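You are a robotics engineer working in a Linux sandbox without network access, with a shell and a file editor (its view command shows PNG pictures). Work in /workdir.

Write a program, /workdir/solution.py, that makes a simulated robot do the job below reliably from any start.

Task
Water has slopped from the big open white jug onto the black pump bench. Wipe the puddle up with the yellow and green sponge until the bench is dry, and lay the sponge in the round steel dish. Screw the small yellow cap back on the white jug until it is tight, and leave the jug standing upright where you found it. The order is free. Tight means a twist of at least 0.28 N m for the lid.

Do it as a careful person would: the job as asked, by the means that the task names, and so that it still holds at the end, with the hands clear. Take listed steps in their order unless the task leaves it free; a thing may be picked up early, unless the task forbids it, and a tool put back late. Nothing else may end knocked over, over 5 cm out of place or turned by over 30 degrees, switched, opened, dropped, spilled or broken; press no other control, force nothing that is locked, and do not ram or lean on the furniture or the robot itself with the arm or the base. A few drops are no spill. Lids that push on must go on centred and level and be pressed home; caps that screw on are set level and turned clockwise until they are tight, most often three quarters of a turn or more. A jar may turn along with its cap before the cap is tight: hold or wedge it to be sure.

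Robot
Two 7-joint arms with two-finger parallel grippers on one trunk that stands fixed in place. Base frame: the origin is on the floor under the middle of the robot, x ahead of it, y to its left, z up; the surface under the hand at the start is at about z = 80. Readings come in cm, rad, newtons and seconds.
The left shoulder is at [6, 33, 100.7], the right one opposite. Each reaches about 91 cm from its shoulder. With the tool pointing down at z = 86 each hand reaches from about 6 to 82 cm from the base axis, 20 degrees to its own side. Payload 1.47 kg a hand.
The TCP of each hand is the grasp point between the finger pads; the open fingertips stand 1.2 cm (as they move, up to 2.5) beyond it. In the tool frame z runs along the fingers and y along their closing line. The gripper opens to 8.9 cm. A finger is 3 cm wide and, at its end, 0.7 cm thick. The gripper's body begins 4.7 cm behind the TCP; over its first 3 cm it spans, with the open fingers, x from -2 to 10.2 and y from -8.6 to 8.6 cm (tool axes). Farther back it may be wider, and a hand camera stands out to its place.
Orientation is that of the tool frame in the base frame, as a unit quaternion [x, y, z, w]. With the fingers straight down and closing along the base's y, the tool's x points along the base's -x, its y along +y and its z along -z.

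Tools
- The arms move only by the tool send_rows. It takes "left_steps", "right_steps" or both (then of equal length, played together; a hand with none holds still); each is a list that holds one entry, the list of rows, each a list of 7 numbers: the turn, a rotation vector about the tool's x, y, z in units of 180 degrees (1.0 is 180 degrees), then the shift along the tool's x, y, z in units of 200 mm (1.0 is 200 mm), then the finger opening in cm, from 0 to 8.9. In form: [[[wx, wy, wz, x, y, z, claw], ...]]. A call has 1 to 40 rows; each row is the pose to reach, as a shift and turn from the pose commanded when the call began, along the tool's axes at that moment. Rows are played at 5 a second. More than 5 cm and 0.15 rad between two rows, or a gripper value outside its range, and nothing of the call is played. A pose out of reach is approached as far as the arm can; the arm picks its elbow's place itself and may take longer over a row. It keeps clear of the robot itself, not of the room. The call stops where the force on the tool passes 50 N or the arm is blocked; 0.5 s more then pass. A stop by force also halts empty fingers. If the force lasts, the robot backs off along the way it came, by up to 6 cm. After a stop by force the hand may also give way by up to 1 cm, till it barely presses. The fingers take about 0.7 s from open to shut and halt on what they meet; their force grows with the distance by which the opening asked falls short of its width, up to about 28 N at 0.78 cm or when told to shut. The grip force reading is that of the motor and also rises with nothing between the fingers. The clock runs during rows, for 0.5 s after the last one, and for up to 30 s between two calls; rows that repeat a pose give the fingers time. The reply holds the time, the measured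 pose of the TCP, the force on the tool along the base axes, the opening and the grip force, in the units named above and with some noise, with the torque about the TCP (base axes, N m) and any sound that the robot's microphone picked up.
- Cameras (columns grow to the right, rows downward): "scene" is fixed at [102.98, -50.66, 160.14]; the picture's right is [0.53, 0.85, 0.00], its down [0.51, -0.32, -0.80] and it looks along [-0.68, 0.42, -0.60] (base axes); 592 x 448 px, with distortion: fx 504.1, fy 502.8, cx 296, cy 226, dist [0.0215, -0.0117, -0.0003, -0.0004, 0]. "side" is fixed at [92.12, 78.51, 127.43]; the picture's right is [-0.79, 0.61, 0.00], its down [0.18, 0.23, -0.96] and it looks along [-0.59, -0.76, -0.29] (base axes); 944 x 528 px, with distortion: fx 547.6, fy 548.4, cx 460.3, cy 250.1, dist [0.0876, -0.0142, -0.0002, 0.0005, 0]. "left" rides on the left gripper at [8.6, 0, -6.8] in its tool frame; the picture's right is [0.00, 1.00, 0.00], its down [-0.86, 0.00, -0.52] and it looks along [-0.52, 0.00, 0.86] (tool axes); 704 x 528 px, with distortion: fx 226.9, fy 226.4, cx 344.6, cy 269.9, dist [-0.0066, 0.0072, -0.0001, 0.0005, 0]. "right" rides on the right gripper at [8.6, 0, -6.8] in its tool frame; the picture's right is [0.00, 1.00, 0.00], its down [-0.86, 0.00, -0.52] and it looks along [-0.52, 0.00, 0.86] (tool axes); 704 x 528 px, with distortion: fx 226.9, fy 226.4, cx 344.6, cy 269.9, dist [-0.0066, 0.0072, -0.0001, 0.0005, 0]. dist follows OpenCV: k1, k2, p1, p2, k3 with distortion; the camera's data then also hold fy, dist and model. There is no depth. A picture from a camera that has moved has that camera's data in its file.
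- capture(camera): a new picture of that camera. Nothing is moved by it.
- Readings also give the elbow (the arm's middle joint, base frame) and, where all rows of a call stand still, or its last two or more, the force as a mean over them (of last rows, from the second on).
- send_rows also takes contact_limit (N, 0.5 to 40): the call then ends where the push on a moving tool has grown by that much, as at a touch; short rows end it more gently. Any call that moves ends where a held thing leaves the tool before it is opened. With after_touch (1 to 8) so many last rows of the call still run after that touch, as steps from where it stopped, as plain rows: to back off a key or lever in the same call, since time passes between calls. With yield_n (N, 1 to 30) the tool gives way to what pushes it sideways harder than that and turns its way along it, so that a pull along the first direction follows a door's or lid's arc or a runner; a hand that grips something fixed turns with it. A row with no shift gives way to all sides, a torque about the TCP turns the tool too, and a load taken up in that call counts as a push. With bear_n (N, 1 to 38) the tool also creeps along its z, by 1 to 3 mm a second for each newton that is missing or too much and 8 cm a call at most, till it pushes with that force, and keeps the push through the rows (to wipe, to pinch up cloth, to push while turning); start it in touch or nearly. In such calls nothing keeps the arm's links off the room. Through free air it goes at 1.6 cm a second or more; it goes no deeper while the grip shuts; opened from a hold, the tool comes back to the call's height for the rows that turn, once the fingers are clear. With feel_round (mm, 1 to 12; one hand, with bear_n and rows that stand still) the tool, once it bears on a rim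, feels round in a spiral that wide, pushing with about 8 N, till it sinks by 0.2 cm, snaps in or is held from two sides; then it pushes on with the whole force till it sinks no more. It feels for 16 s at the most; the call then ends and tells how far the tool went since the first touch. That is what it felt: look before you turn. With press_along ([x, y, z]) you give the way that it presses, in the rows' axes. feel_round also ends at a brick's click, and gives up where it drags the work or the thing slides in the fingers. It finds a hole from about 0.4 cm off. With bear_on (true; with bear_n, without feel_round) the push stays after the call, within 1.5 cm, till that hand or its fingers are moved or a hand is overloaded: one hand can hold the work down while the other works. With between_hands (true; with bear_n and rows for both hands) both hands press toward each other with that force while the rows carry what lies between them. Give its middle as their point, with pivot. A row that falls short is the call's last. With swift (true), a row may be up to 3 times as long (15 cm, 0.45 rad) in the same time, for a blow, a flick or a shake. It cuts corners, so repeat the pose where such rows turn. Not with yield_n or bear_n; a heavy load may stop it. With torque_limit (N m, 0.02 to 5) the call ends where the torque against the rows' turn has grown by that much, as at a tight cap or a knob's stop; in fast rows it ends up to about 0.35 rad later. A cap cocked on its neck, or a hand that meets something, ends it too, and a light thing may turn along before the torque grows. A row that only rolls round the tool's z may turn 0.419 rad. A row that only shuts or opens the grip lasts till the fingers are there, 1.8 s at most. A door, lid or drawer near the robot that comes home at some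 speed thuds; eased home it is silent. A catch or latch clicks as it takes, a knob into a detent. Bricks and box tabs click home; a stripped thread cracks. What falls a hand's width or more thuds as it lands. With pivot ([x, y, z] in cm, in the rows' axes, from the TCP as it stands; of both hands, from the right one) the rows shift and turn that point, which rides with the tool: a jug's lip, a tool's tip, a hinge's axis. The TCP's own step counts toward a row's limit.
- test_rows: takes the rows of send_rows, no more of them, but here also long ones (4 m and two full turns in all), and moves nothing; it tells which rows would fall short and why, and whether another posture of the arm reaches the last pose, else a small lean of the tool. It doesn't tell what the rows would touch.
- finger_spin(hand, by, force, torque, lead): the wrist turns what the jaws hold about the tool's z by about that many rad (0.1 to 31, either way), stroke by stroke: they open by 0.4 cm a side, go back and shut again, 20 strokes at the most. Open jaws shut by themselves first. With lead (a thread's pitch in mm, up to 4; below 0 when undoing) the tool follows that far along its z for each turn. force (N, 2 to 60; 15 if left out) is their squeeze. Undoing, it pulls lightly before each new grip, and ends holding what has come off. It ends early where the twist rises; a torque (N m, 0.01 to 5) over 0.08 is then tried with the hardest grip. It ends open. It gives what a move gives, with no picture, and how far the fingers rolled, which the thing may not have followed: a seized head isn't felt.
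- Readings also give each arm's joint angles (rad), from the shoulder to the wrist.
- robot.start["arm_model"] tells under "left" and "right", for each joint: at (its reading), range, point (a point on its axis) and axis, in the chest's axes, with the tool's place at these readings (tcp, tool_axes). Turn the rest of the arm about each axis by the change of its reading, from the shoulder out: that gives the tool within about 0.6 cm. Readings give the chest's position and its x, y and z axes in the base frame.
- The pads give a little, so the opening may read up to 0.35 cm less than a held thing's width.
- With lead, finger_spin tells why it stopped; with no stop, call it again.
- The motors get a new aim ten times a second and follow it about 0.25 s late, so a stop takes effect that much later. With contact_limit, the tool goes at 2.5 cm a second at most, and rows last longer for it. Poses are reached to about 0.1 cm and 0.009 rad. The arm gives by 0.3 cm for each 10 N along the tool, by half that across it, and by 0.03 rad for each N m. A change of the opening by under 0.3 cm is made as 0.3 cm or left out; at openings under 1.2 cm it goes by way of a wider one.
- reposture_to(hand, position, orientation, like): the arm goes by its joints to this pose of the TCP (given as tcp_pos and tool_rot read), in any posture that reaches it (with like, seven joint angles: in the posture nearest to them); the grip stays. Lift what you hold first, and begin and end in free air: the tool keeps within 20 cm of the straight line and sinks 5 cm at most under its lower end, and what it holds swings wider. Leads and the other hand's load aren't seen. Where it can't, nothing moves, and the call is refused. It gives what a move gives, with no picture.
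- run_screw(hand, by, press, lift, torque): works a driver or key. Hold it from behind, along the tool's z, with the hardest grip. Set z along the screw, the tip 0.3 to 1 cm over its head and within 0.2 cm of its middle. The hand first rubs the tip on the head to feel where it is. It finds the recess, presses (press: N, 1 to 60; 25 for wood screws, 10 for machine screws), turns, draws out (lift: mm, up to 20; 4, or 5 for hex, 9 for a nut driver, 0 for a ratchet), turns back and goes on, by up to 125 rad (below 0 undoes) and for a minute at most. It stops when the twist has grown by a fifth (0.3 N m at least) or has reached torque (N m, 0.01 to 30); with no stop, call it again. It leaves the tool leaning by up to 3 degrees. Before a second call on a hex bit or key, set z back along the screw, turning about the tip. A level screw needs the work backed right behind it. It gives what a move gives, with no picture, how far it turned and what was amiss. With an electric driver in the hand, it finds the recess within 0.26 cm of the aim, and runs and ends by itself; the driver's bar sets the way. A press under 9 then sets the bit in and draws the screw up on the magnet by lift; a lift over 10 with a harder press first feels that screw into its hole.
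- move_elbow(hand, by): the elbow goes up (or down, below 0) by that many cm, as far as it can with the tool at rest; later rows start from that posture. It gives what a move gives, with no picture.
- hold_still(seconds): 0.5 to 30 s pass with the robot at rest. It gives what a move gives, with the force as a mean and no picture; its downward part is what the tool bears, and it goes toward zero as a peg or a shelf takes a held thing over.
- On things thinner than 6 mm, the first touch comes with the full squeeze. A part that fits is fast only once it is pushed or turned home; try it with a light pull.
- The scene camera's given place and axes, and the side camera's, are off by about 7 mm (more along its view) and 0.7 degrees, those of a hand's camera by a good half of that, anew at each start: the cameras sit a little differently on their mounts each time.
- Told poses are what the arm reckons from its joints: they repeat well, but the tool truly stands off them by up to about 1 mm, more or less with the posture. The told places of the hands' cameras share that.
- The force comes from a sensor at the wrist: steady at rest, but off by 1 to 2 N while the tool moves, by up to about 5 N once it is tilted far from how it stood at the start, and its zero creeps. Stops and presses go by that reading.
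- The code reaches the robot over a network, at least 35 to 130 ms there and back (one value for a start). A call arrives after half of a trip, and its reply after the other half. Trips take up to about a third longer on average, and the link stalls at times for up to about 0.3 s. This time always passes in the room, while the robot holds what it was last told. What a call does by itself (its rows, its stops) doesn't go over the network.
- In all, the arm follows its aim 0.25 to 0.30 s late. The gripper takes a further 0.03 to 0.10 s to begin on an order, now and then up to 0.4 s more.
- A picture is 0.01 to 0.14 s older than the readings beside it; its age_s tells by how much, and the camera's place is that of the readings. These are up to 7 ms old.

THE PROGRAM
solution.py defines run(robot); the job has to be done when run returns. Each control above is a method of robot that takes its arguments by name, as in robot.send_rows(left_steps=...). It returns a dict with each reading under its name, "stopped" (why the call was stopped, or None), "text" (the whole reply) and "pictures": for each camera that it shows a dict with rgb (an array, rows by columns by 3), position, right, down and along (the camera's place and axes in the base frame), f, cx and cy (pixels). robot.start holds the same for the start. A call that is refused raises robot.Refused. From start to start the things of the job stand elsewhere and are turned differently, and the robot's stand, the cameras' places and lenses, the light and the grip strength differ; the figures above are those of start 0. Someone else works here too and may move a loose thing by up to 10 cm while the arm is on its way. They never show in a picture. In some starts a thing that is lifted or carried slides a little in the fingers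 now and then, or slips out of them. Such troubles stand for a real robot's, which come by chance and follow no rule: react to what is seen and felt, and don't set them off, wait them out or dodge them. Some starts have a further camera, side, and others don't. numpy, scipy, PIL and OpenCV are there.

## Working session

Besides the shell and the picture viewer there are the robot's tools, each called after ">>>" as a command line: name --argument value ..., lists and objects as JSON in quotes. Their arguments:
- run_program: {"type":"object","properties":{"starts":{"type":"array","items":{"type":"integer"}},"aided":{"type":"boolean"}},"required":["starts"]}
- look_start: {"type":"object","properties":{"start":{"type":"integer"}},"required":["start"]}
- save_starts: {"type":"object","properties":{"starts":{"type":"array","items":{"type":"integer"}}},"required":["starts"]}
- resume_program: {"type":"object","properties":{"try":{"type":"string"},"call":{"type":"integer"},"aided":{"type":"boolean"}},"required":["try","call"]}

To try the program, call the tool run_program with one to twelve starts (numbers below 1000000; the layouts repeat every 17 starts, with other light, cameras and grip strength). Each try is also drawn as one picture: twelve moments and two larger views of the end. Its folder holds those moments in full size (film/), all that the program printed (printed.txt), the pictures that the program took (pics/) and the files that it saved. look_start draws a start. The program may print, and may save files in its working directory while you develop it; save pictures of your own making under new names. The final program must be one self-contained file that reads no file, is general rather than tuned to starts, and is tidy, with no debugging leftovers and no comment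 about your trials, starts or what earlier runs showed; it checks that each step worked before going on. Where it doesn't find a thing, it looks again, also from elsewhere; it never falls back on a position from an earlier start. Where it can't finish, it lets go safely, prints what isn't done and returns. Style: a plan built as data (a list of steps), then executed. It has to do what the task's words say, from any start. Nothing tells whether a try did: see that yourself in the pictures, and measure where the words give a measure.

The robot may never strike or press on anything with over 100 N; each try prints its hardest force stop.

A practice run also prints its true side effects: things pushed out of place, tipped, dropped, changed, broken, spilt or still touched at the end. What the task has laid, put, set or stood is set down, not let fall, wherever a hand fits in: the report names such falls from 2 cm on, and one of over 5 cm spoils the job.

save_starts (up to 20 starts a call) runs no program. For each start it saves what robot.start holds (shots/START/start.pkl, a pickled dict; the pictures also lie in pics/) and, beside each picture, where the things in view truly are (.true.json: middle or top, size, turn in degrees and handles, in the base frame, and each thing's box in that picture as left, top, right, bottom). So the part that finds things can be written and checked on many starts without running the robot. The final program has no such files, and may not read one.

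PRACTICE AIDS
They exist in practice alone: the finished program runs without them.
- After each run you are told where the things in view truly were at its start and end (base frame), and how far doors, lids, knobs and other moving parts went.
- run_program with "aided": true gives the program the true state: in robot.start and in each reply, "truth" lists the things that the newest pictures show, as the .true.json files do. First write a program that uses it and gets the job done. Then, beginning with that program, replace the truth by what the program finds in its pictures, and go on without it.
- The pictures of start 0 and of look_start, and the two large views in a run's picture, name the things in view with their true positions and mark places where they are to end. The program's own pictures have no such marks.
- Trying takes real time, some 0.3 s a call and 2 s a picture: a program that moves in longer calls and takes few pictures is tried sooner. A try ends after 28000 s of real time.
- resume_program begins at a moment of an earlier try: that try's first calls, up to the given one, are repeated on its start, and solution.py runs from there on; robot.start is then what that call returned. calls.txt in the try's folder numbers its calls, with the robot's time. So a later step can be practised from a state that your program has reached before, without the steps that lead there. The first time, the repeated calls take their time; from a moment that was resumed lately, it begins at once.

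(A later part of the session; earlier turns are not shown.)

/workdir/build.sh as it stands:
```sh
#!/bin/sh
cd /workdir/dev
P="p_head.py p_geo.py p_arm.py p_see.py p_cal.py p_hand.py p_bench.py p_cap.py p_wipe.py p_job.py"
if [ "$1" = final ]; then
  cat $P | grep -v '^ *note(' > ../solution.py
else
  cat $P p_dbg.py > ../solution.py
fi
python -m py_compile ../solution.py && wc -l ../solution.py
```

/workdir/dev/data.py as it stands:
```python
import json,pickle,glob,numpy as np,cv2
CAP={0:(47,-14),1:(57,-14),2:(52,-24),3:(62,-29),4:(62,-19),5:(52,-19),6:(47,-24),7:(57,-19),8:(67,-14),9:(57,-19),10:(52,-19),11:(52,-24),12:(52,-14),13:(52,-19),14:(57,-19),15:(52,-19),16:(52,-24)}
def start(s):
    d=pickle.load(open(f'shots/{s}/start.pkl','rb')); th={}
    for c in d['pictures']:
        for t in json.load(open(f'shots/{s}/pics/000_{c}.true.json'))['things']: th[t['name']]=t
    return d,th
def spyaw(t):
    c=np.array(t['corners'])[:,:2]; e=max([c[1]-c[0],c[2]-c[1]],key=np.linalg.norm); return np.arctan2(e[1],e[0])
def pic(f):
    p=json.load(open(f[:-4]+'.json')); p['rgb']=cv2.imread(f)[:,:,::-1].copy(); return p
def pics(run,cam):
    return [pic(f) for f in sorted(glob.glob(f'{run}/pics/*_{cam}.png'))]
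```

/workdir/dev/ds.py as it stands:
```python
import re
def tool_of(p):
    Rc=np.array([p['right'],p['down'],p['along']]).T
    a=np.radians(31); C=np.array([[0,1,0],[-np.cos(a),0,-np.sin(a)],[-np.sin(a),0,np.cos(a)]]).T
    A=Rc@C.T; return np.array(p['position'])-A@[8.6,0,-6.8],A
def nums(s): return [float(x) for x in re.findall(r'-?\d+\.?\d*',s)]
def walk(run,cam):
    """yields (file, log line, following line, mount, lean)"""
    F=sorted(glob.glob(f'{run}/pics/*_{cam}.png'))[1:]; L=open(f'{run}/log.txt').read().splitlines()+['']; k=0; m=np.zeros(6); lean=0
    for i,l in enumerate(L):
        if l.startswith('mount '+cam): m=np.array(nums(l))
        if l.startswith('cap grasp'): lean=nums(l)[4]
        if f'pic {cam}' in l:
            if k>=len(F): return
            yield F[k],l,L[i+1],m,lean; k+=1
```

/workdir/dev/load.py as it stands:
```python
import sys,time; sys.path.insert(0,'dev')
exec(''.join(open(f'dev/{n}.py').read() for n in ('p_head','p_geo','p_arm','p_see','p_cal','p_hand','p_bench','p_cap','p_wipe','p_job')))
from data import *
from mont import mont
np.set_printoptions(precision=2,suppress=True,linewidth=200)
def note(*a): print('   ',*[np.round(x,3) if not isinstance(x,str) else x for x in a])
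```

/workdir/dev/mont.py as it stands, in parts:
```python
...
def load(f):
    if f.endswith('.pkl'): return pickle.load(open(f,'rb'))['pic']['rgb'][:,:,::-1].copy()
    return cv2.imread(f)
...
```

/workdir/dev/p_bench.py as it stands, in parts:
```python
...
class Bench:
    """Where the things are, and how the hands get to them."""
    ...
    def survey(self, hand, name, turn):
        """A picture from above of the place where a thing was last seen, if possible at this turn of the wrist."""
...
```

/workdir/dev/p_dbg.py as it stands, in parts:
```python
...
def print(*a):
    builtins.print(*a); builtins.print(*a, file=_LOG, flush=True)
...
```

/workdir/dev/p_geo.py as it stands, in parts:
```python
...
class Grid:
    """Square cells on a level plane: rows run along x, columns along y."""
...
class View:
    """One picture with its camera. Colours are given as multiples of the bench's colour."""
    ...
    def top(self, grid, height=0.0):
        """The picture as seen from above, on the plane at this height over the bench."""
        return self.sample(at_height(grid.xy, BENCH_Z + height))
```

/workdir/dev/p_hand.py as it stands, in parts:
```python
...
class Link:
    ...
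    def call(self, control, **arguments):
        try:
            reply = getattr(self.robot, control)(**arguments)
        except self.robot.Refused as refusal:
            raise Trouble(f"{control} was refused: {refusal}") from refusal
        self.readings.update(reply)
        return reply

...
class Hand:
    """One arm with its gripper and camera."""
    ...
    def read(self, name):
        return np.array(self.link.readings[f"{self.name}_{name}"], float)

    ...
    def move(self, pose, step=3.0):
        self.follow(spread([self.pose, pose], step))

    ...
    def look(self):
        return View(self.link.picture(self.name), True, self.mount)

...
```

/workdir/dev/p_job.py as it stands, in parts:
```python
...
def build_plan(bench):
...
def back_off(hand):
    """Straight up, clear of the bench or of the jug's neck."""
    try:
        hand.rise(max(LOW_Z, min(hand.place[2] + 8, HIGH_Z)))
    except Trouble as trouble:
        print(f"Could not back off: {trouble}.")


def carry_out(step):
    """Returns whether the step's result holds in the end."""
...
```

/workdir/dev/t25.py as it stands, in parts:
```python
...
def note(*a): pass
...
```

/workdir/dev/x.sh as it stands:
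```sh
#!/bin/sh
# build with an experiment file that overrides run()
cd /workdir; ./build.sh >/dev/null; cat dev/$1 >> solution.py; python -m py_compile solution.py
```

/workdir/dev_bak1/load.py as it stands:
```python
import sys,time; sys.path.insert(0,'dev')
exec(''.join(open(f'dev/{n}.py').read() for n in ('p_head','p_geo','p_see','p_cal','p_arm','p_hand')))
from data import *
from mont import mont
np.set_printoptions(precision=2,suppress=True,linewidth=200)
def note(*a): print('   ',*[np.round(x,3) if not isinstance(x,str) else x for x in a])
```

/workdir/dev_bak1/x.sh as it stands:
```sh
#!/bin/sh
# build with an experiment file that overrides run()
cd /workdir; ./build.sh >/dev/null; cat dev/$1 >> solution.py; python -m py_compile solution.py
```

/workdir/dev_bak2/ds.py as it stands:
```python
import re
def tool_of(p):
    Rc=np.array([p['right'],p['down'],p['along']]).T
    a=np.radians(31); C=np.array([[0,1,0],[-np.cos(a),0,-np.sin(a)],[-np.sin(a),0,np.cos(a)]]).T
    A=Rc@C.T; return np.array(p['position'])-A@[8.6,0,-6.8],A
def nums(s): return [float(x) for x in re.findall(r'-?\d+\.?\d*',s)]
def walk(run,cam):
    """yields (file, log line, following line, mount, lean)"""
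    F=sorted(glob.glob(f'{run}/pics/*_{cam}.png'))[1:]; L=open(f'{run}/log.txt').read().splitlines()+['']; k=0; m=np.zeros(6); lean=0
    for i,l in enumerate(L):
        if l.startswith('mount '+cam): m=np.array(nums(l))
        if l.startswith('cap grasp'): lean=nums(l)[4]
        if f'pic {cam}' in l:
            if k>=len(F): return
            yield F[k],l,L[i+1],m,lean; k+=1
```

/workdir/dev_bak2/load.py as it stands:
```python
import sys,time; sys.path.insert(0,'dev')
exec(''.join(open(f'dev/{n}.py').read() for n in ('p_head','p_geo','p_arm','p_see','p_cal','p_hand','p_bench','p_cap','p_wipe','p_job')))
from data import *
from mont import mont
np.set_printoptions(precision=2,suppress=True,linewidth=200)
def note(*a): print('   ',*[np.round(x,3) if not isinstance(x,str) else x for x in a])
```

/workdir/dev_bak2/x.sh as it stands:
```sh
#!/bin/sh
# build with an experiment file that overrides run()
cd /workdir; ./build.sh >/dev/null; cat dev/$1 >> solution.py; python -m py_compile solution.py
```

```bash
cd /workdir; cat > dev/sm.py <<'EOF'
import sys,glob,re
def nums(s): return [float(x) for x in re.findall(r'-?\d+\.?\d*',s)]
for run in sorted(glob.glob(f'runs/{sys.argv[1]}_*'),key=lambda r:int(r.split('start')[1])):
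    L=open(f'{run}/log.txt').read().splitlines()
    tw=[nums(l) for l in L if l.startswith('twist')]
    held=[nums(l) for l in L if l.startswith('held [')]
    felt=[l for l in L if 'since the first touch' in l]
    sp=[nums(l)[-1] for l in L if l.startswith('held sponge')]
    rem=[l[8:] for l in L if l.startswith('remains')]
    print(run[5:],'tw',tw[-1][:2] if tw else None,'held',held[-1] if held else None,'felt',[nums(f.split('touch:')[1])[:3] for f in felt],'sp %.1f-%.1f'%(min(sp),max(sp)) if sp else '',rem)
    for l in L:
        if l.startswith(('Trouble','Not done','Could','looked')) or 'left the tool' in l or 'thud' in l: print('     ',l[:170])
EOF
python dev/sm.py 016
```

```text
016_start12 tw [4.64, 0.41] held [-0.018, 0.07, -0.041, 0.011, 0.133] felt [[-0.13, -0.08, -1.58]] sp 4.7-4.8 ['[0. 0. 0.]']
016_start15 tw [4.8, 0.4] held [0.057, 0.15, -0.005, 0.004, 0.101] felt [] sp 4.9-5.1 ['[0. 0. 0.]']
016_start17 tw [4.64, 0.48] held [0.021, 0.062, -0.061, 0.006, 0.087] felt [[-0.02, 0.16, 0.03]] sp 4.8-4.9 ['[0. 0. 0.]']
016_start18 tw [4.57, 0.44] held [0.032, -0.115, -0.047, -0.008, 0.117] felt [[-0.15, 0.09, -1.59]] sp 5.0-5.0 ['[0. 0. 0.]']
016_start22 tw [4.57, 0.45] held [0.066, -0.07, -0.037, 0.001, 0.102] felt [[-0.16, 0.06, -1.56]] sp 4.8-4.9 ['[0. 0. 0.]']
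016_start23 tw [4.64, 0.5] held [0.207, -0.002, -0.131, -0.031, 0.151] felt [] sp 4.9-4.9 ['[0. 0. 0.]']
016_start25 tw [4.64, 0.44] held [-0.034, 0.008, -0.051, -0.003, 0.119] felt [] sp 4.7-4.9 ['[0.225 0.    0.   ]']
016_start28 tw [4.64, 0.45] held [0.051, -0.032, -0.038, 0.019, 0.096] felt [[-0.21, 0.08, -1.55]] sp 4.7-4.8 ['[0. 0. 0.]']
016_start29 tw [4.64, 0.47] held [-0.087, -0.039, 0.165, 0.026, 0.142] felt [] sp 4.8-4.8 ['[0. 0. 0.]']
016_start30 tw [4.57, 0.45] held [0.132, -0.002, -0.072, -0.036, 0.12] felt [] sp 4.7-4.9 ['[0. 0. 0.]']
016_start31 tw [4.71, 0.45] held [0.001, 0.066, -0.062, 0.016, 0.123] felt [] sp 4.9-5.0 ['[0. 0. 0.]']
016_start37 tw [4.64, 0.43] held [0.089, 0.03, -0.209, -0.018, 0.113] felt [[0.02, 0.4, -1.55]] sp 4.7-4.9 ['[0. 0. 0.]']
```

View /workdir/runs/016_start37/film.png

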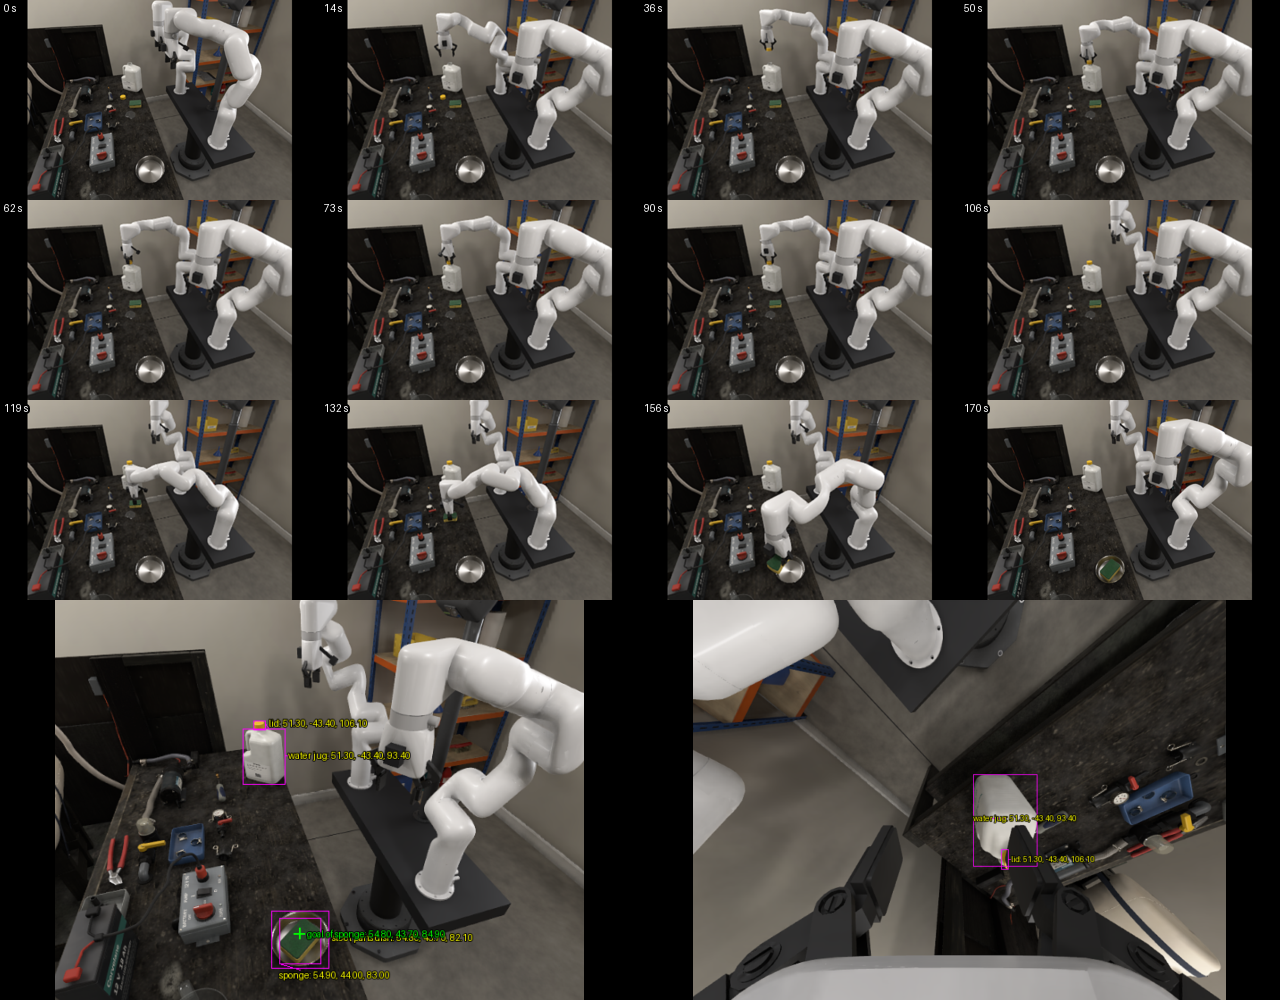

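```bash
cd /workdir; sed -n '/set the cap on/,/twist 0.6/p' runs/016_start17/log.txt | cut -c1-330; cat > dev/t28.py <<'EOF'
exec(open('dev/load.py').read()); exec(open('dev/ds.py').read())
ims=[]
for run in sys.argv[1:]:
    c=None
    for f,l,nx,m,lean in walk(run,'left'):
        if nx.startswith('mount left'):
            c=[nums(x) for x in open(run+'/log.txt') if x.startswith('puddle')][0][:2]
            v=View(pic(f),True); g=Grid(c,10,0.05); ims.append(np.clip(v.top(g)[0]*70,0,255).astype(np.uint8))
        if nx.startswith('remains'):
            v=View(pic(f),True,m); g=Grid(c,10,0.05); ims.append(np.clip(v.top(g)[0]*70,0,255).astype(np.uint8))
while len(ims)%4: ims.append(ims[0]*0)
cv2.imwrite('pics/tmp.png',np.vstack([np.hstack(ims[i:i+4]) for i in range(0,len(ims),4)])[:,:,::-1])
EOF
python dev/t28.py runs/016_start25 runs/016_start37 runs/016_start12 runs/016_start31
```

```text
== set the cap on the neck 29.6
  [17] pic right [47.18, -52.23, 116.21] INHAND [0.13, -0.02, 1.61] 0
mouth [ 49.345 -44.042] 1.0 1.865 0.986
jug [ 49.39  -43.805] 6.875
  [19] pic right [49.43, -43.76, 116.24] INHAND [0.06, -0.04, 1.64] 1
held [ 0.081  0.044 -0.117 -0.02 ] 0.229
  [21] pic right [49.25, -43.83, 111.4] INHAND [0.06, 0.04, 1.6] 1
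held [ 0.021  0.062 -0.061  0.006] 0.087
  [23] t=39.5 stopped in row 5 (right hand): the force on the tool changed by as much as was asked
set 1.0 [ 49.417 -43.843 106.761] [ 0.1  0.1 -0.1] [-0.02  0.02  0.  ]
  [24] t=57.5 None the right tool went since the first touch: [-0.02, 0.16, 0.03]
felt [ 49.364 -43.634 105.281] [ 1.8 -5.   7. ] [0.31 0.47 0.02]
  [29] pic right [49.36, -43.65, 114.05] ('water ', [49.4, -43.8, 93.4], 4.0, 0) ('lid', [49.4, -43.8, 106.3], 54.0, 0)
cap [ 49.478 -43.91 ] 2.418 0.972
== screw the cap tight on the jug 65.2
  [31] pic right [49.35, -43.65, 114.04]
cap [ 49.464 -43.877] 2.416 0.972
on neck [ 49.464 -43.877] [ 0.1   -0.243]
twist 0.3 0.03 [ 49.32 -43.72 107.85] [-3.5 -2.9 11.6]
twist 0.6 0.05 [ 49.34 -43.71 107.83] [-1.4 -2.  11.6]
```

View /workdir/pics/tmp.png

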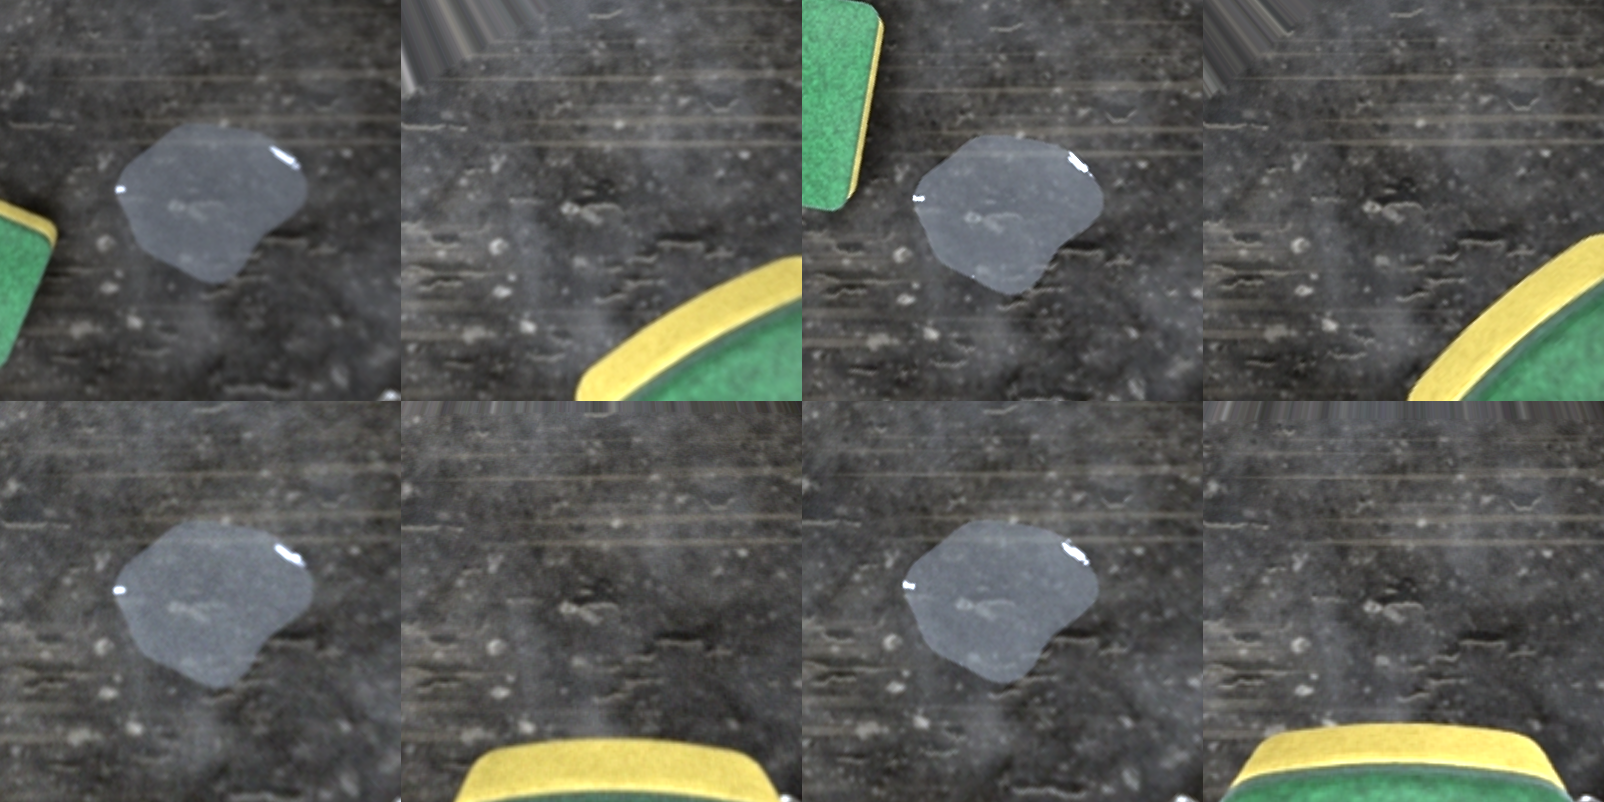

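```bash
cd /workdir; cat > dev/e8.py <<'EOF'

# experiment: let the cap go at a random moment of the carry, to see how it lands
_rng = np.random.default_rng()
_drop = {"left": None, "right": None}
_send = Hand.send
def send(self, moves, **options):
    k = _drop[self.name]
    if k is None or options:
        return _send(self, moves, **options)
    if k >= len(moves):
        _drop[self.name] = k - len(moves)
        return _send(self, moves, **options)
    _drop[self.name] = None
    wide = 5.6 if self.name == "right" else 7.5
    rows = [[*map(float, m), float(self.opening if i < k else wide)] for i, m in enumerate(moves[:k + 3])]
    self.opening = wide
    r = self.link.call("send_rows", **{f"{self.name}_steps": [rows]})
    note("DROPPED at", self.place)
    _send(self, np.zeros((5, 6)))
    return "let go"
Hand.send = send

def lid(bench):
    for cam in ("scene", "right", "left"):
        T = [t for t in bench.link.call("capture", camera=cam).get("truth", []) if t["name"] == "lid"]
        if T:
            return T[0]

def run(robot):
    bench = Bench(robot)
    plan = build_plan(bench)
    for k in range(4):
        plan[1].tries = 3
        if not carry_out(plan[1]):
            note("FAILED to pick"); break
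        _drop["right"] = int(_rng.integers(0, 32))
        try:
            plan[2].act()
        except Trouble as t:
            print("Trouble", t)
            back_off(bench.right)
        t = lid(bench)
        note("LID", str(t and (t["centre"], t.get("tilt"), t.get("yaw"))))
        if _drop["right"] is not None or t is None or t["centre"][2] < 70:
            break
        if t.get("tilt", 0) > 20:
            bench.places["cap"] = np.array(t["centre"][:2])
            try:
                bench.right.opening = 7.0
                for turn in (1.5, 0, -1.5):
                    bench.survey(bench.right, "cap", turn)
                    p = bench.right.pose; p[2] = 89.6
                    bench.right.move(p); bench.right.look()
            except Trouble as t:
                print("Trouble", t)
            break
EOF
dev/x.sh e8.py
```

```text
(no output)
```

>>> run_program --starts '[0,1,2,3,4,6,7,8,9,11,13,15]' --aided true

```text
start 0: the program ran to its end; ended at 94 s after 55 calls; force stops 0; side effects: sponge was laid on the spill, not wiped over it; picture: runs/017_start0/film.png
truly, at the start (base frame, cm): sponge middle [30.9, 7.8, 81.6]; steel parts dish middle [48.6, 39.5, 82.1], turned -147.0 degrees; water jug middle [49.3, -43.8, 93.4], turned 4.0 degrees
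truly, at the end (base frame, cm): sponge middle [30.9, 7.8, 81.6]; steel parts dish middle [48.6, 39.5, 82.1], turned -147.0 degrees; water jug middle [49.4, -44.3, 93.4], turned 3.0 degrees; lid middle [47.5, -34.4, 81.1], turned 70.0 degrees; nut driver middle [57.8, -22.8, 81.6], turned 94.0 degrees; pump outlet clamp screw middle [68.4, -40.6, 85.5], turned to 630.0 degrees (shut 0.0, open 720.0); timber offcut middle [69.0, -51.4, 81.8], turned 90.0 degrees; gauge coupler first cam lever middle [55.9, -0.9, 81.8], turned to 0.0 degrees (shut 0.0, open 125.0); outlet hose middle [79.7, -50.2, 85.0]; gauge coupler second cam lever middle [61.0, -0.7, 81.8], turned to 0.0 degrees (shut 0.0, open 125.0); pump inlet clamp screw middle [84.5, -34.8, 84.3], turned to 630.0 degrees (shut 0.0, open 720.0); pump wire middle [79.1, -53.2, 82.4]; gauge coupler middle [58.2, 4.0, 82.7], turned -177.0 degrees; inlet hose middle [85.3, -19.2, 81.9]; test valve lever middle [56.6, 6.5, 84.5], turned to 0.0 degrees (shut 0.0, open 90.0)
truly, parts that move: pump outlet clamp screw turns from 0 (shut) to 720 (open) degrees: 630 at the start, 630 to 630 on the way, 630 at the end; gauge coupler first cam lever turns from 0 (shut) to 125 (open) degrees: 0 at the start, 0 to 0 on the way, 0 at the end; gauge coupler second cam lever turns from 0 (shut) to 125 (open) degrees: 0 at the start, 0 to 0 on the way, 0 at the end; test valve lever turns from 0 (shut) to 90 (open) degrees: 0 at the start, 0 to 0 on the way, 0 at the end; spare clamp screw turns from 0 (shut) to 720 (open) degrees: 0 at the start, 0 to 0 on the way, 0 at the end; spare clamp screw turns from 0 (shut) to 720 (open) degrees: 0 at the start, 0 to 0 on the way, 0 at the end; dust cap second cam lever turns from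 0 (shut) to 125 (open) degrees: -0 at the start, -0 to -0 on the way, -0 at the end; gauge needle turns from 0 (shut) to 270 (open) degrees: 0 at the start, 0 to 0 on the way, 0 at the end
Trouble the right hand did not reach [ 47.2 -52.1 116.3]: let go
Trouble while trying to pick up the cap: the hand met something on the way down to the cap.
Trouble while trying to pick up the cap: the hand met something on the way down to the cap.
Trouble while trying to pick up the cap: the hand met something on the way down to the cap.

start 1: the program ran to its end; ended at 59 s after 37 calls; force stops 0; side effects: sponge was laid on the spill, not wiped over it; picture: runs/017_start1/film.png
truly, at the start (base frame, cm): sponge middle [42.3, -4.6, 81.6]; steel parts dish middle [54.4, 29.1, 82.1], turned 110.0 degrees; water jug middle [47.0, -31.3, 93.4], turned -166.0 degrees
truly, at the end (base frame, cm): sponge middle [42.3, -4.6, 81.6]; steel parts dish middle [54.4, 29.1, 82.1], turned 110.0 degrees; water jug middle [47.0, -31.3, 93.4], turned -166.0 degrees; lid middle [46.0, -42.2, 81.1], turned -40.0 degrees; nut driver middle [67.8, -22.8, 81.6], turned 94.0 degrees; timber offcut middle [79.0, -51.4, 81.8], turned 90.0 degrees; outlet hose middle [89.8, -50.2, 85.0]; pump wire middle [89.2, -53.2, 82.4]
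truly, parts that move: pump outlet clamp screw turns from 0 (shut) to 720 (open) degrees: 630 at the start, 630 to 630 on the way, 630 at the end; gauge coupler first cam lever turns from 0 (shut) to 125 (open) degrees: 0 at the start, 0 to 0 on the way, 0 at the end; gauge coupler second cam lever turns from 0 (shut) to 125 (open) degrees: 0 at the start, 0 to 0 on the way, 0 at the end; test valve lever turns from 0 (shut) to 90 (open) degrees: 0 at the start, 0 to 0 on the way, 0 at the end; spare clamp screw turns from 0 (shut) to 720 (open) degrees: 0 at the start, 0 to 0 on the way, 0 at the end; spare clamp screw turns from 0 (shut) to 720 (open) degrees: 0 at the start, 0 to 0 on the way, 0 at the end; dust cap second cam lever turns from 0 (shut) to 125 (open) degrees: -0 at the start, -0 to -0 on the way, -0 at the end; gauge needle turns from 0 (shut) to 270 (open) degrees: 0 at the start, 0 to 0 on the way, 0 at the end
Trouble the cap is not on the neck

start 2: the program ran to its end; ended at 45 s after 28 calls; force stops 0; side effects: sponge was laid on the spill, not wiped over it; picture: runs/017_start2/film.png
truly, at the start (base frame, cm): sponge middle [43.0, -18.6, 81.6]; steel parts dish middle [53.1, 29.5, 82.1], turned -129.0 degrees; water jug middle [43.7, -45.7, 93.4], turned 52.0 degrees
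truly, at the end (base frame, cm): sponge middle [43.0, -18.6, 81.6]; steel parts dish middle [53.1, 29.5, 82.1], turned -129.0 degrees; water jug middle [43.7, -45.7, 93.4], turned 52.0 degrees; lid middle [44.1, -46.2, 107.2], turned 59.0 degrees; nut driver middle [62.8, -32.8, 81.6], turned 94.0 degrees
truly, parts that move: pump outlet clamp screw turns from 0 (shut) to 720 (open) degrees: 630 at the start, 630 to 630 on the way, 630 at the end; gauge coupler first cam lever turns from 0 (shut) to 125 (open) degrees: 0 at the start, 0 to 0 on the way, 0 at the end; gauge coupler second cam lever turns from 0 (shut) to 125 (open) degrees: 0 at the start, 0 to 0 on the way, 0 at the end; test valve lever turns from 0 (shut) to 90 (open) degrees: 0 at the start, 0 to 0 on the way, 0 at the end; spare clamp screw turns from 0 (shut) to 720 (open) degrees: 0 at the start, 0 to 0 on the way, 0 at the end; dust cap second cam lever turns from 0 (shut) to 125 (open) degrees: -0 at the start, -0 to -0 on the way, -0 at the end; dust cap first cam lever turns from 0 (shut) to 125 (open) degrees: -0 at the start, -0 to -0 on the way, -0 at the end; gauge needle turns from 0 (shut) to 270 (open) degrees: 0 at the start, 0 to 0 on the way, 0 at the end
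Trouble the cap is not on the neck
Trouble the cap is out of reach

start 3: the program ran to its end; ended at 49 s after 30 calls; force stops 0; side effects: sponge was laid on the spill, not wiped over it; picture: runs/017_start3/film.png
truly, at the start (base frame, cm): sponge middle [53.1, -15.5, 81.6]; steel parts dish middle [54.8, 43.7, 82.1], turned -81.0 degrees; water jug middle [51.3, -43.4, 93.4], turned -39.0 degrees
truly, at the end (base frame, cm): sponge middle [53.1, -15.5, 81.6]; steel parts dish middle [54.8, 43.7, 82.1], turned -81.0 degrees; water jug middle [51.3, -43.4, 93.4], turned -39.0 degrees; lid middle [69.2, -24.4, 81.1], turned -132.0 degrees; gauge coupler first cam lever middle [71.0, -15.9, 81.8], turned to 0.0 degrees (shut 0.0, open 125.0); nut driver middle [72.8, -37.8, 81.6], turned 94.0 degrees; gauge needle middle [73.3, -13.1, 85.5], turned to 0.0 degrees (shut 0.0, open 270.0); gauge coupler second cam lever middle [76.0, -15.7, 81.8], turned to 0.0 degrees (shut 0.0, open 125.0); gauge coupler middle [73.2, -11.0, 82.7], turned -177.0 degrees; test valve lever middle [71.6, -8.5, 84.5], turned to 0.0 degrees (shut 0.0, open 90.0); spare clamp screw middle [85.7, -7.1, 80.9], turned to 0.0 degrees (shut 0.0, open 720.0); hose clamp middle [82.2, -3.9, 80.9], turned -170.0 degrees; hose clamp middle [87.1, -8.3, 80.9], turned 100.0 degrees; clamp tray middle [85.0, -3.5, 81.5], turned 90.0 degrees; dust cap first cam lever middle [74.9, 3.9, 81.8], turned to -0.0 degrees (shut 0.0, open 125.0); dust cap second cam lever middle [69.9, 4.8, 81.8], turned to -0.0 degrees (shut 0.0, open 125.0)
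truly, parts that move: gauge coupler first cam lever turns from 0 (shut) to 125 (open) degrees: 0 at the start, 0 to 0 on the way, 0 at the end; gauge coupler second cam lever turns from 0 (shut) to 125 (open) degrees: 0 at the start, 0 to 0 on the way, 0 at the end; test valve lever turns from 0 (shut) to 90 (open) degrees: 0 at the start, 0 to 0 on the way, 0 at the end; spare clamp screw turns from 0 (shut) to 720 (open) degrees: 0 at the start, 0 to 0 on the way, 0 at the end; pump outlet clamp screw turns from 0 (shut) to 720 (open) degrees: 630 at the start, 630 to 630 on the way, 630 at the end; dust cap second cam lever turns from 0 (shut) to 125 (open) degrees: -0 at the start, -0 to -0 on the way, -0 at the end; dust cap first cam lever turns from 0 (shut) to 125 (open) degrees: -0 at the start, -0 to -0 on the way, -0 at the end; strainer hose clamp screw turns from 0 (shut) to 720 (open) degrees: 630 at the start, 630 to 630 on the way, 630 at the end
Trouble the right hand did not reach [ 49.5 -51.8 116.3]: let go

start 4: the program ran to its end; ended at 34 s after 20 calls; force stops 0; side effects: sponge was laid on the spill, not wiped over it; picture: runs/017_start4/film.png
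truly, at the start (base frame, cm): sponge middle [53.3, -14.2, 81.6]; steel parts dish middle [55.4, 41.7, 82.1], turned 131.0 degrees; water jug middle [51.7, -30.0, 93.4], turned -10.0 degrees
truly, at the end (base frame, cm): sponge middle [53.3, -14.2, 81.6]; steel parts dish middle [55.4, 41.7, 82.1], turned 131.0 degrees; water jug middle [51.7, -30.0, 93.4], turned -10.0 degrees; nut driver middle [72.8, -27.8, 81.6], turned 94.0 degrees; gauge coupler first cam lever middle [71.0, -5.9, 81.8], turned to -0.0 degrees (shut 0.0, open 125.0); gauge coupler second cam lever middle [76.0, -5.7, 81.8], turned to 0.0 degrees (shut 0.0, open 125.0)
truly, parts that move: pump outlet clamp screw turns from 0 (shut) to 720 (open) degrees: 630 at the start, 630 to 630 on the way, 630 at the end; gauge coupler first cam lever turns from 0 (shut) to 125 (open) degrees: 0 at the start, 0 to 0 on the way, -0 at the end; test valve lever turns from 0 (shut) to 90 (open) degrees: 0 at the start, 0 to 0 on the way, 0 at the end; gauge coupler second cam lever turns from 0 (shut) to 125 (open) degrees: 0 at the start, 0 to 0 on the way, 0 at the end; spare clamp screw turns from 0 (shut) to 720 (open) degrees: 0 at the start, 0 to 0 on the way, 0 at the end; dust cap second cam lever turns from 0 (shut) to 125 (open) degrees: -0 at the start, -0 to -0 on the way, -0 at the end; dust cap first cam lever turns from 0 (shut) to 125 (open) degrees: -0 at the start, -0 to -0 on the way, -0 at the end
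Trouble the right hand did not reach [ 52.2 -38.6 116.3]: let go

start 6: the program ran to its end; ended at 179 s after 103 calls; force stops 0; side effects: sponge was laid on the spill, not wiped over it; picture: runs/017_start6/film.png
truly, at the start (base frame, cm): sponge middle [32.1, -17.9, 81.6]; steel parts dish middle [49.0, 28.9, 82.1], turned -40.0 degrees; water jug middle [42.0, -39.3, 93.4], turned 117.0 degrees; test valve lever middle [56.6, -3.5, 84.5], turned to 0.0 degrees (shut 0.0, open 90.0); battery plug middle [63.5, 23.7, 89.3], turned 90.0 degrees; dust cap second cam lever middle [54.9, 9.8, 81.8], turned to -0.0 degrees (shut 0.0, open 125.0); dust cap middle [57.5, 10.1, 81.8], turned -10.0 degrees; dust cap first cam lever middle [59.9, 8.9, 81.8], turned to -0.0 degrees (shut 0.0, open 125.0); battery lead middle [69.4, 34.3, 98.7]; gauge coupler middle [58.2, -6.0, 82.7], turned -177.0 degrees
truly, at the end (base frame, cm): sponge middle [32.1, -17.9, 81.6]; steel parts dish middle [49.0, 28.9, 82.1], turned -40.0 degrees; water jug middle [42.0, -39.3, 93.4], turned 117.0 degrees; lid middle [42.0, -39.3, 106.3], turned 71.0 degrees; nut driver middle [57.8, -32.8, 81.6], turned 94.0 degrees
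truly, parts that move: test valve lever turns from 0 (shut) to 90 (open) degrees: 0 at the start, 0 to 0 on the way, 0 at the end; dust cap second cam lever turns from 0 (shut) to 125 (open) degrees: -0 at the start, -0 to -0 on the way, -0 at the end; dust cap first cam lever turns from 0 (shut) to 125 (open) degrees: -0 at the start, -0 to -0 on the way, -0 at the end; pump outlet clamp screw turns from 0 (shut) to 720 (open) degrees: 630 at the start, 630 to 630 on the way, 630 at the end; gauge coupler first cam lever turns from 0 (shut) to 125 (open) degrees: 0 at the start, 0 to 0 on the way, 0 at the end; gauge coupler second cam lever turns from 0 (shut) to 125 (open) degrees: 0 at the start, 0 to 0 on the way, 0 at the end; spare clamp screw turns from 0 (shut) to 720 (open) degrees: 0 at the start, 0 to 0 on the way, 0 at the end; spare clamp screw turns from 0 (shut) to 720 (open) degrees: 0 at the start, 0 to 0 on the way, 0 at the end
Trouble while trying to pick up the cap: the cap is not to be seen where it was.
Trouble while trying to pick up the cap: the cap is not to be seen where it was.
Trouble while trying to pick up the cap: the cap is not to be seen where it was.

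start 7: the program ran to its end; ended at 36 s after 18 calls; force stops 0; side effects: sponge was laid on the spill, not wiped over it; picture: runs/017_start7/film.png
truly, at the start (base frame, cm): sponge middle [56.1, -6.0, 81.6]; steel parts dish middle [60.2, 32.1, 82.1], turned -38.0 degrees; water jug middle [47.0, -44.3, 93.4], turned 132.0 degrees
truly, at the end (base frame, cm): sponge middle [56.1, -6.0, 81.6]; steel parts dish middle [60.2, 32.1, 82.1], turned -38.0 degrees; water jug middle [47.0, -44.3, 93.4], turned 132.0 degrees; lid middle [41.2, -50.8, 81.1], turned 7.0 degrees
truly, parts that move: pump outlet clamp screw turns from 0 (shut) to 720 (open) degrees: 630 at the start, 630 to 630 on the way, 630 at the end; gauge coupler first cam lever turns from 0 (shut) to 125 (open) degrees: 0 at the start, 0 to 0 on the way, 0 at the end; gauge coupler second cam lever turns from 0 (shut) to 125 (open) degrees: 0 at the start, 0 to 0 on the way, 0 at the end; test valve lever turns from 0 (shut) to 90 (open) degrees: 0 at the start, 0 to 0 on the way, 0 at the end; spare clamp screw turns from 0 (shut) to 720 (open) degrees: 0 at the start, 0 to 0 on the way, 0 at the end; spare clamp screw turns from 0 (shut) to 720 (open) degrees: 0 at the start, 0 to 0 on the way, 0 at the end; dust cap second cam lever turns from 0 (shut) to 125 (open) degrees: -0 at the start, -0 to -0 on the way, -0 at the end; gauge needle turns from 0 (shut) to 270 (open) degrees: 0 at the start, 0 to 0 on the way, 0 at the end
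Trouble the right hand did not reach [ 44.8 -52.7 116.3]: let go
Trouble the cap is out of reach

start 8: the program ran to its end; ended at 247 s after 152 calls; force stops 0; side effects: water jug/cap was dropped, not set down; sponge was laid on the spill, not wiped over it; picture: runs/017_start8/film.png
truly, at the start (base frame, cm): sponge middle [66.4, -3.5, 81.6]; steel parts dish middle [63.9, 45.4, 82.1], turned -20.0 degrees; water jug middle [53.1, -31.8, 93.4], turned -92.0 degrees
truly, at the end (base frame, cm): sponge middle [66.4, -3.5, 81.6]; steel parts dish middle [63.9, 45.4, 82.1], turned -20.0 degrees; water jug middle [53.1, -31.8, 93.4], turned -92.0 degrees; lid middle [53.1, -31.8, 106.3], turned -104.0 degrees
truly, parts that move: gauge coupler first cam lever turns from 0 (shut) to 125 (open) degrees: 0 at the start, 0 to 0 on the way, 0 at the end; gauge coupler second cam lever turns from 0 (shut) to 125 (open) degrees: 0 at the start, 0 to 0 on the way, 0 at the end; test valve lever turns from 0 (shut) to 90 (open) degrees: 0 at the start, 0 to 0 on the way, 0 at the end; pump outlet clamp screw turns from 0 (shut) to 720 (open) degrees: 630 at the start, 630 to 630 on the way, 630 at the end; spare clamp screw turns from 0 (shut) to 720 (open) degrees: 0 at the start, 0 to 0 on the way, 0 at the end; dust cap second cam lever turns from 0 (shut) to 125 (open) degrees: -0 at the start, -0 to -0 on the way, -0 at the end; dust cap first cam lever turns from 0 (shut) to 125 (open) degrees: -0 at the start, -0 to -0 on the way, -0 at the end; gauge needle turns from 0 (shut) to 270 (open) degrees: 0 at the start, 0 to 0 on the way, 0 at the end
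Trouble the cap is not on the neck
Trouble the right hand did not reach [ 53.3 -40.4 116.3]: let go
Trouble while trying to pick up the cap: the cap is nowhere to be seen.
Trouble while trying to pick up the cap: the cap is nowhere to be seen.
Trouble while trying to pick up the cap: the cap is nowhere to be seen.

start 9: the program ran to its end; ended at 36 s after 20 calls; force stops 0; side effects: sponge was laid on the spill, not wiped over it; picture: runs/017_start9/film.png
truly, at the start (base frame, cm): sponge middle [58.4, -7.1, 81.6]; steel parts dish middle [45.1, 27.5, 82.1], turned 104.0 degrees; water jug middle [49.0, -49.6, 93.4], turned -152.0 degrees; test valve lever middle [66.6, 1.5, 84.5], turned to 0.0 degrees (shut 0.0, open 90.0)
truly, at the end (base frame, cm): 
truly, parts that move: test valve lever turns from 0 (shut) to 90 (open) degrees: 0 at the start, 0 to 0 on the way, 0 at the end; pump outlet clamp screw turns from 0 (shut) to 720 (open) degrees: 630 at the start, 630 to 630 on the way, 630 at the end; gauge coupler first cam lever turns from 0 (shut) to 125 (open) degrees: 0 at the start, 0 to 0 on the way, 0 at the end; gauge coupler second cam lever turns from 0 (shut) to 125 (open) degrees: 0 at the start, 0 to 0 on the way, 0 at the end; spare clamp screw turns from 0 (shut) to 720 (open) degrees: 0 at the start, 0 to 0 on the way, 0 at the end; spare clamp screw turns from 0 (shut) to 720 (open) degrees: 0 at the start, 0 to 0 on the way, 0 at the end; dust cap second cam lever turns from 0 (shut) to 125 (open) degrees: -0 at the start, -0 to -0 on the way, -0 at the end; gauge needle turns from 0 (shut) to 270 (open) degrees: 0 at the start, 0 to 0 on the way, 0 at the end
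Trouble the right hand did not reach [ 46.  -57.5 116.3]: let go

start 11: the program ran to its end; ended at 140 s after 95 calls; force stops 0; side effects: sponge was laid on the spill, not wiped over it; picture: runs/017_start11/film.png
truly, at the start (base frame, cm): sponge middle [40.2, -22.9, 81.6]; steel parts dish middle [44.2, 19.2, 82.1], turned 72.0 degrees; water jug middle [47.4, -56.5, 93.4], turned 14.0 degrees; test valve lever middle [61.6, -3.5, 84.5], turned to 0.0 degrees (shut 0.0, open 90.0); gauge needle middle [63.3, -8.1, 85.5], turned to 0.0 degrees (shut 0.0, open 270.0); dust cap second cam lever middle [59.9, 9.8, 81.8], turned to -0.0 degrees (shut 0.0, open 125.0); gauge coupler middle [63.2, -6.0, 82.7], turned -177.0 degrees
truly, at the end (base frame, cm): sponge middle [40.2, -22.9, 81.6]; steel parts dish middle [44.2, 19.2, 82.1], turned 72.0 degrees; water jug middle [47.4, -56.5, 93.4], turned 14.0 degrees; lid middle [47.4, -56.5, 106.3], turned 51.0 degrees
truly, parts that move: test valve lever turns from 0 (shut) to 90 (open) degrees: 0 at the start, 0 to 0 on the way, 0 at the end; gauge needle turns from 0 (shut) to 270 (open) degrees: 0 at the start, 0 to 0 on the way, 0 at the end; dust cap second cam lever turns from 0 (shut) to 125 (open) degrees: -0 at the start, -0 to -0 on the way, -0 at the end; pump outlet clamp screw turns from 0 (shut) to 720 (open) degrees: 630 at the start, 630 to 630 on the way, 630 at the end; gauge coupler first cam lever turns from 0 (shut) to 125 (open) degrees: 0 at the start, 0 to 0 on the way, 0 at the end; gauge coupler second cam lever turns from 0 (shut) to 125 (open) degrees: 0 at the start, 0 to 0 on the way, 0 at the end; spare clamp screw turns from 0 (shut) to 720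 (open) degrees: 0 at the start, 0 to 0 on the way, 0 at the end; spare clamp screw turns from 0 (shut) to 720 (open) degrees: 0 at the start, 0 to 0 on the way, 0 at the end
Trouble while trying to pick up the cap: the cap is nowhere to be seen.
Trouble while trying to pick up the cap: the cap is nowhere to be seen.
Trouble while trying to pick up the cap: the cap is nowhere to be seen.

start 13: the program ran to its end; ended at 35 s after 20 calls; force stops 0; side effects: water jug/cap on the floor; sponge was laid on the spill, not wiped over it; picture: runs/017_start13/film.png
truly, at the start (base frame, cm): sponge middle [42.6, -7.2, 81.6]; steel parts dish middle [48.0, 26.1, 82.1], turned 61.0 degrees; water jug middle [44.7, -35.2, 93.4], turned -154.0 degrees
truly, at the end (base frame, cm): sponge middle [42.6, -7.2, 81.6]; steel parts dish middle [48.0, 26.1, 82.1], turned 61.0 degrees; water jug middle [44.7, -35.2, 93.4], turned -154.0 degrees; pump outlet clamp screw middle [73.4, -45.6, 85.5], turned to 630.0 degrees (shut 0.0, open 720.0); nut driver middle [62.8, -27.8, 81.6], turned 94.0 degrees
truly, parts that move: pump outlet clamp screw turns from 0 (shut) to 720 (open) degrees: 630 at the start, 630 to 630 on the way, 630 at the end; gauge coupler first cam lever turns from 0 (shut) to 125 (open) degrees: 0 at the start, 0 to 0 on the way, 0 at the end; gauge coupler second cam lever turns from 0 (shut) to 125 (open) degrees: 0 at the start, 0 to 0 on the way, 0 at the end; test valve lever turns from 0 (shut) to 90 (open) degrees: 0 at the start, 0 to 0 on the way, 0 at the end; spare clamp screw turns from 0 (shut) to 720 (open) degrees: 0 at the start, 0 to 0 on the way, 0 at the end; spare clamp screw turns from 0 (shut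) to 720 (open) degrees: 0 at the start, 0 to 0 on the way, 0 at the end; dust cap second cam lever turns from 0 (shut) to 125 (open) degrees: -0 at the start, -0 to -0 on the way, -0 at the end; gauge needle turns from 0 (shut) to 270 (open) degrees: 0 at the start, 0 to 0 on the way, 0 at the end
Trouble the right hand did not reach [ 44.3 -43.9 116.3]: let go

start 15: the program ran to its end; ended at 79 s after 44 calls; force stops 0; side effects: sponge was laid on the spill, not wiped over it; picture: runs/017_start15/film.png
truly, at the start (base frame, cm): sponge middle [52.9, -6.3, 81.6]; steel parts dish middle [53.5, 42.2, 82.1], turned -83.0 degrees; water jug middle [41.4, -53.2, 93.4], turned -92.0 degrees
truly, at the end (base frame, cm): 
truly, parts that move: pump outlet clamp screw turns from 0 (shut) to 720 (open) degrees: 630 at the start, 630 to 630 on the way, 630 at the end; gauge coupler first cam lever turns from 0 (shut) to 125 (open) degrees: 0 at the start, 0 to 0 on the way, 0 at the end; gauge coupler second cam lever turns from 0 (shut) to 125 (open) degrees: 0 at the start, 0 to 0 on the way, 0 at the end; test valve lever turns from 0 (shut) to 90 (open) degrees: 0 at the start, 0 to 0 on the way, 0 at the end; spare clamp screw turns from 0 (shut) to 720 (open) degrees: 0 at the start, 0 to 0 on the way, 0 at the end; dust cap second cam lever turns from 0 (shut) to 125 (open) degrees: -0 at the start, -0 to -0 on the way, -0 at the end; dust cap first cam lever turns from 0 (shut) to 125 (open) degrees: -0 at the start, -0 to -0 on the way, -0 at the end; gauge needle turns from 0 (shut) to 270 (open) degrees: 0 at the start, 0 to 0 on the way, 0 at the end
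Trouble the right hand did not reach [ 37.2 -60.6 116.3]: let go
Trouble the right hand did not reach [ 37.2 -60.7 116.3]: let go
```

```bash
cd /workdir; for r in runs/017_*; do echo "== $r"; grep -E "^(DROPPED|LID|FAILED|Trouble|looked)|thud|sound" $r/log.txt | cut -c1-150; done
```

```text
== runs/017_start0
  [18] t=35.7 None heard: thud
DROPPED at [ 47.31 -40.61 115.49]
Trouble the right hand did not reach [ 47.2 -52.1 116.3]: let go
LID ([47.5, -34.4, 81.1], 0, 70.0)
looked for cap [ 48.  -34.8]
Trouble while trying to pick up the cap: the hand met something on the way down to the cap.
Trouble while trying to pick up the cap: the hand met something on the way down to the cap.
Trouble while trying to pick up the cap: the hand met something on the way down to the cap.
FAILED to pick
== runs/017_start1
  [20] t=35.5 None heard: thud
DROPPED at [ 47.05 -31.35 116.27]
Trouble the cap is not on the neck
LID ([46.0, -42.2, 81.1], 180, -40.0)
== runs/017_start11
DROPPED at [ 47.46 -56.37 108.03]
LID ([47.4, -56.5, 106.3], 0, 51.0)
looked for cap None
looked for cap None
looked for cap None
Trouble while trying to pick up the cap: the cap is nowhere to be seen.
looked for cap None
looked for cap None
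looked for cap None
Trouble while trying to pick up the cap: the cap is nowhere to be seen.
looked for cap None
looked for cap None
looked for cap None
Trouble while trying to pick up the cap: the cap is nowhere to be seen.
FAILED to pick
== runs/017_start13
  [16] t=32.9 None heard: thud
DROPPED at [ 44.34 -43.98 116.25]
  [17] t=34.5 None heard: thud
Trouble the right hand did not reach [ 44.3 -43.9 116.3]: let go
LID None
== runs/017_start15
  [16] t=33.9 None heard: thud
DROPPED at [ 43.23 -43.2  115.27]
Trouble the right hand did not reach [ 37.2 -60.6 116.3]: let go
LID ([44.9, -24.1, 81.1], 0, 68.0)
looked for cap [ 44.4 -23.6]
  [39] t=75.8 None heard: thud
DROPPED at [ 44.77 -24.11 109.44]
Trouble the right hand did not reach [ 37.2 -60.7 116.3]: let go
LID None
== runs/017_start2
DROPPED at [ 43.84 -45.63 111.54]
Trouble the cap is not on the neck
LID ([44.1, -46.2, 107.2], 28, 59.0)
Trouble the cap is out of reach
== runs/017_start3
  [16] t=31.5 None heard: thud, thud
DROPPED at [ 53.09 -45.16 115.47]
Trouble the right hand did not reach [ 49.5 -51.8 116.3]: let go
LID ([69.2, -24.4, 81.1], 180, -132.0)
== runs/017_start4
  [16] t=32.2 None heard: thud, thud
DROPPED at [ 56.53 -29.82 114.39]
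Trouble the right hand did not reach [ 52.2 -38.6 116.3]: let go
LID None
== runs/017_start6
DROPPED at [ 42.09 -39.   111.76]
LID ([42.0, -39.3, 106.3], 0, 71.0)
looked for cap None
looked for cap None
looked for cap [ 27.2 -42. ]
Trouble while trying to pick up the cap: the cap is not to be seen where it was.
looked for cap None
looked for cap None
looked for cap [ 27.2 -42. ]
Trouble while trying to pick up the cap: the cap is not to be seen where it was.
looked for cap None
looked for cap None
looked for cap [ 27.2 -42. ]
Trouble while trying to pick up the cap: the cap is not to be seen where it was.
FAILED to pick
== runs/017_start7
  [16] t=34.7 None heard: thud
DROPPED at [ 44.86 -52.7  116.31]
Trouble the right hand did not reach [ 44.8 -52.7 116.3]: let go
LID ([41.2, -50.8, 81.1], 180, 7.0)
Trouble the cap is out of reach
== runs/017_start8
  [20] t=39.4 None heard: thud
DROPPED at [ 53.07 -31.81 116.23]
Trouble the cap is not on the neck
LID ([73.0, -50.1, 81.1], 0, -79.0)
looked for cap [ 73.2 -50.8]
  [42] t=77.5 None heard: thud
DROPPED at [ 63.04 -45.23 113.7 ]
Trouble the right hand did not reach [ 53.3 -40.4 116.3]: let go
LID ([64.6, -44.8, 81.1], 0, -76.0)
looked for cap None
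looked for cap [ 64.8 -45.2]
DROPPED at [ 53.03 -32.13 108.32]
LID ([53.1, -31.8, 106.3], 0, -104.0)
looked for cap None
looked for cap None
looked for cap None
Trouble while trying to pick up the cap: the cap is nowhere to be seen.
looked for cap None
looked for cap None
looked for cap None
Trouble while trying to pick up the cap: the cap is nowhere to be seen.
looked for cap None
looked for cap None
looked for cap None
Trouble while trying to pick up the cap: the cap is nowhere to be seen.
FAILED to pick
== runs/017_start9
  [16] t=32.9 None heard: thud
DROPPED at [ 55.91 -22.34 114.01]
Trouble the right hand did not reach [ 46.  -57.5 116.3]: let go
LID None
```

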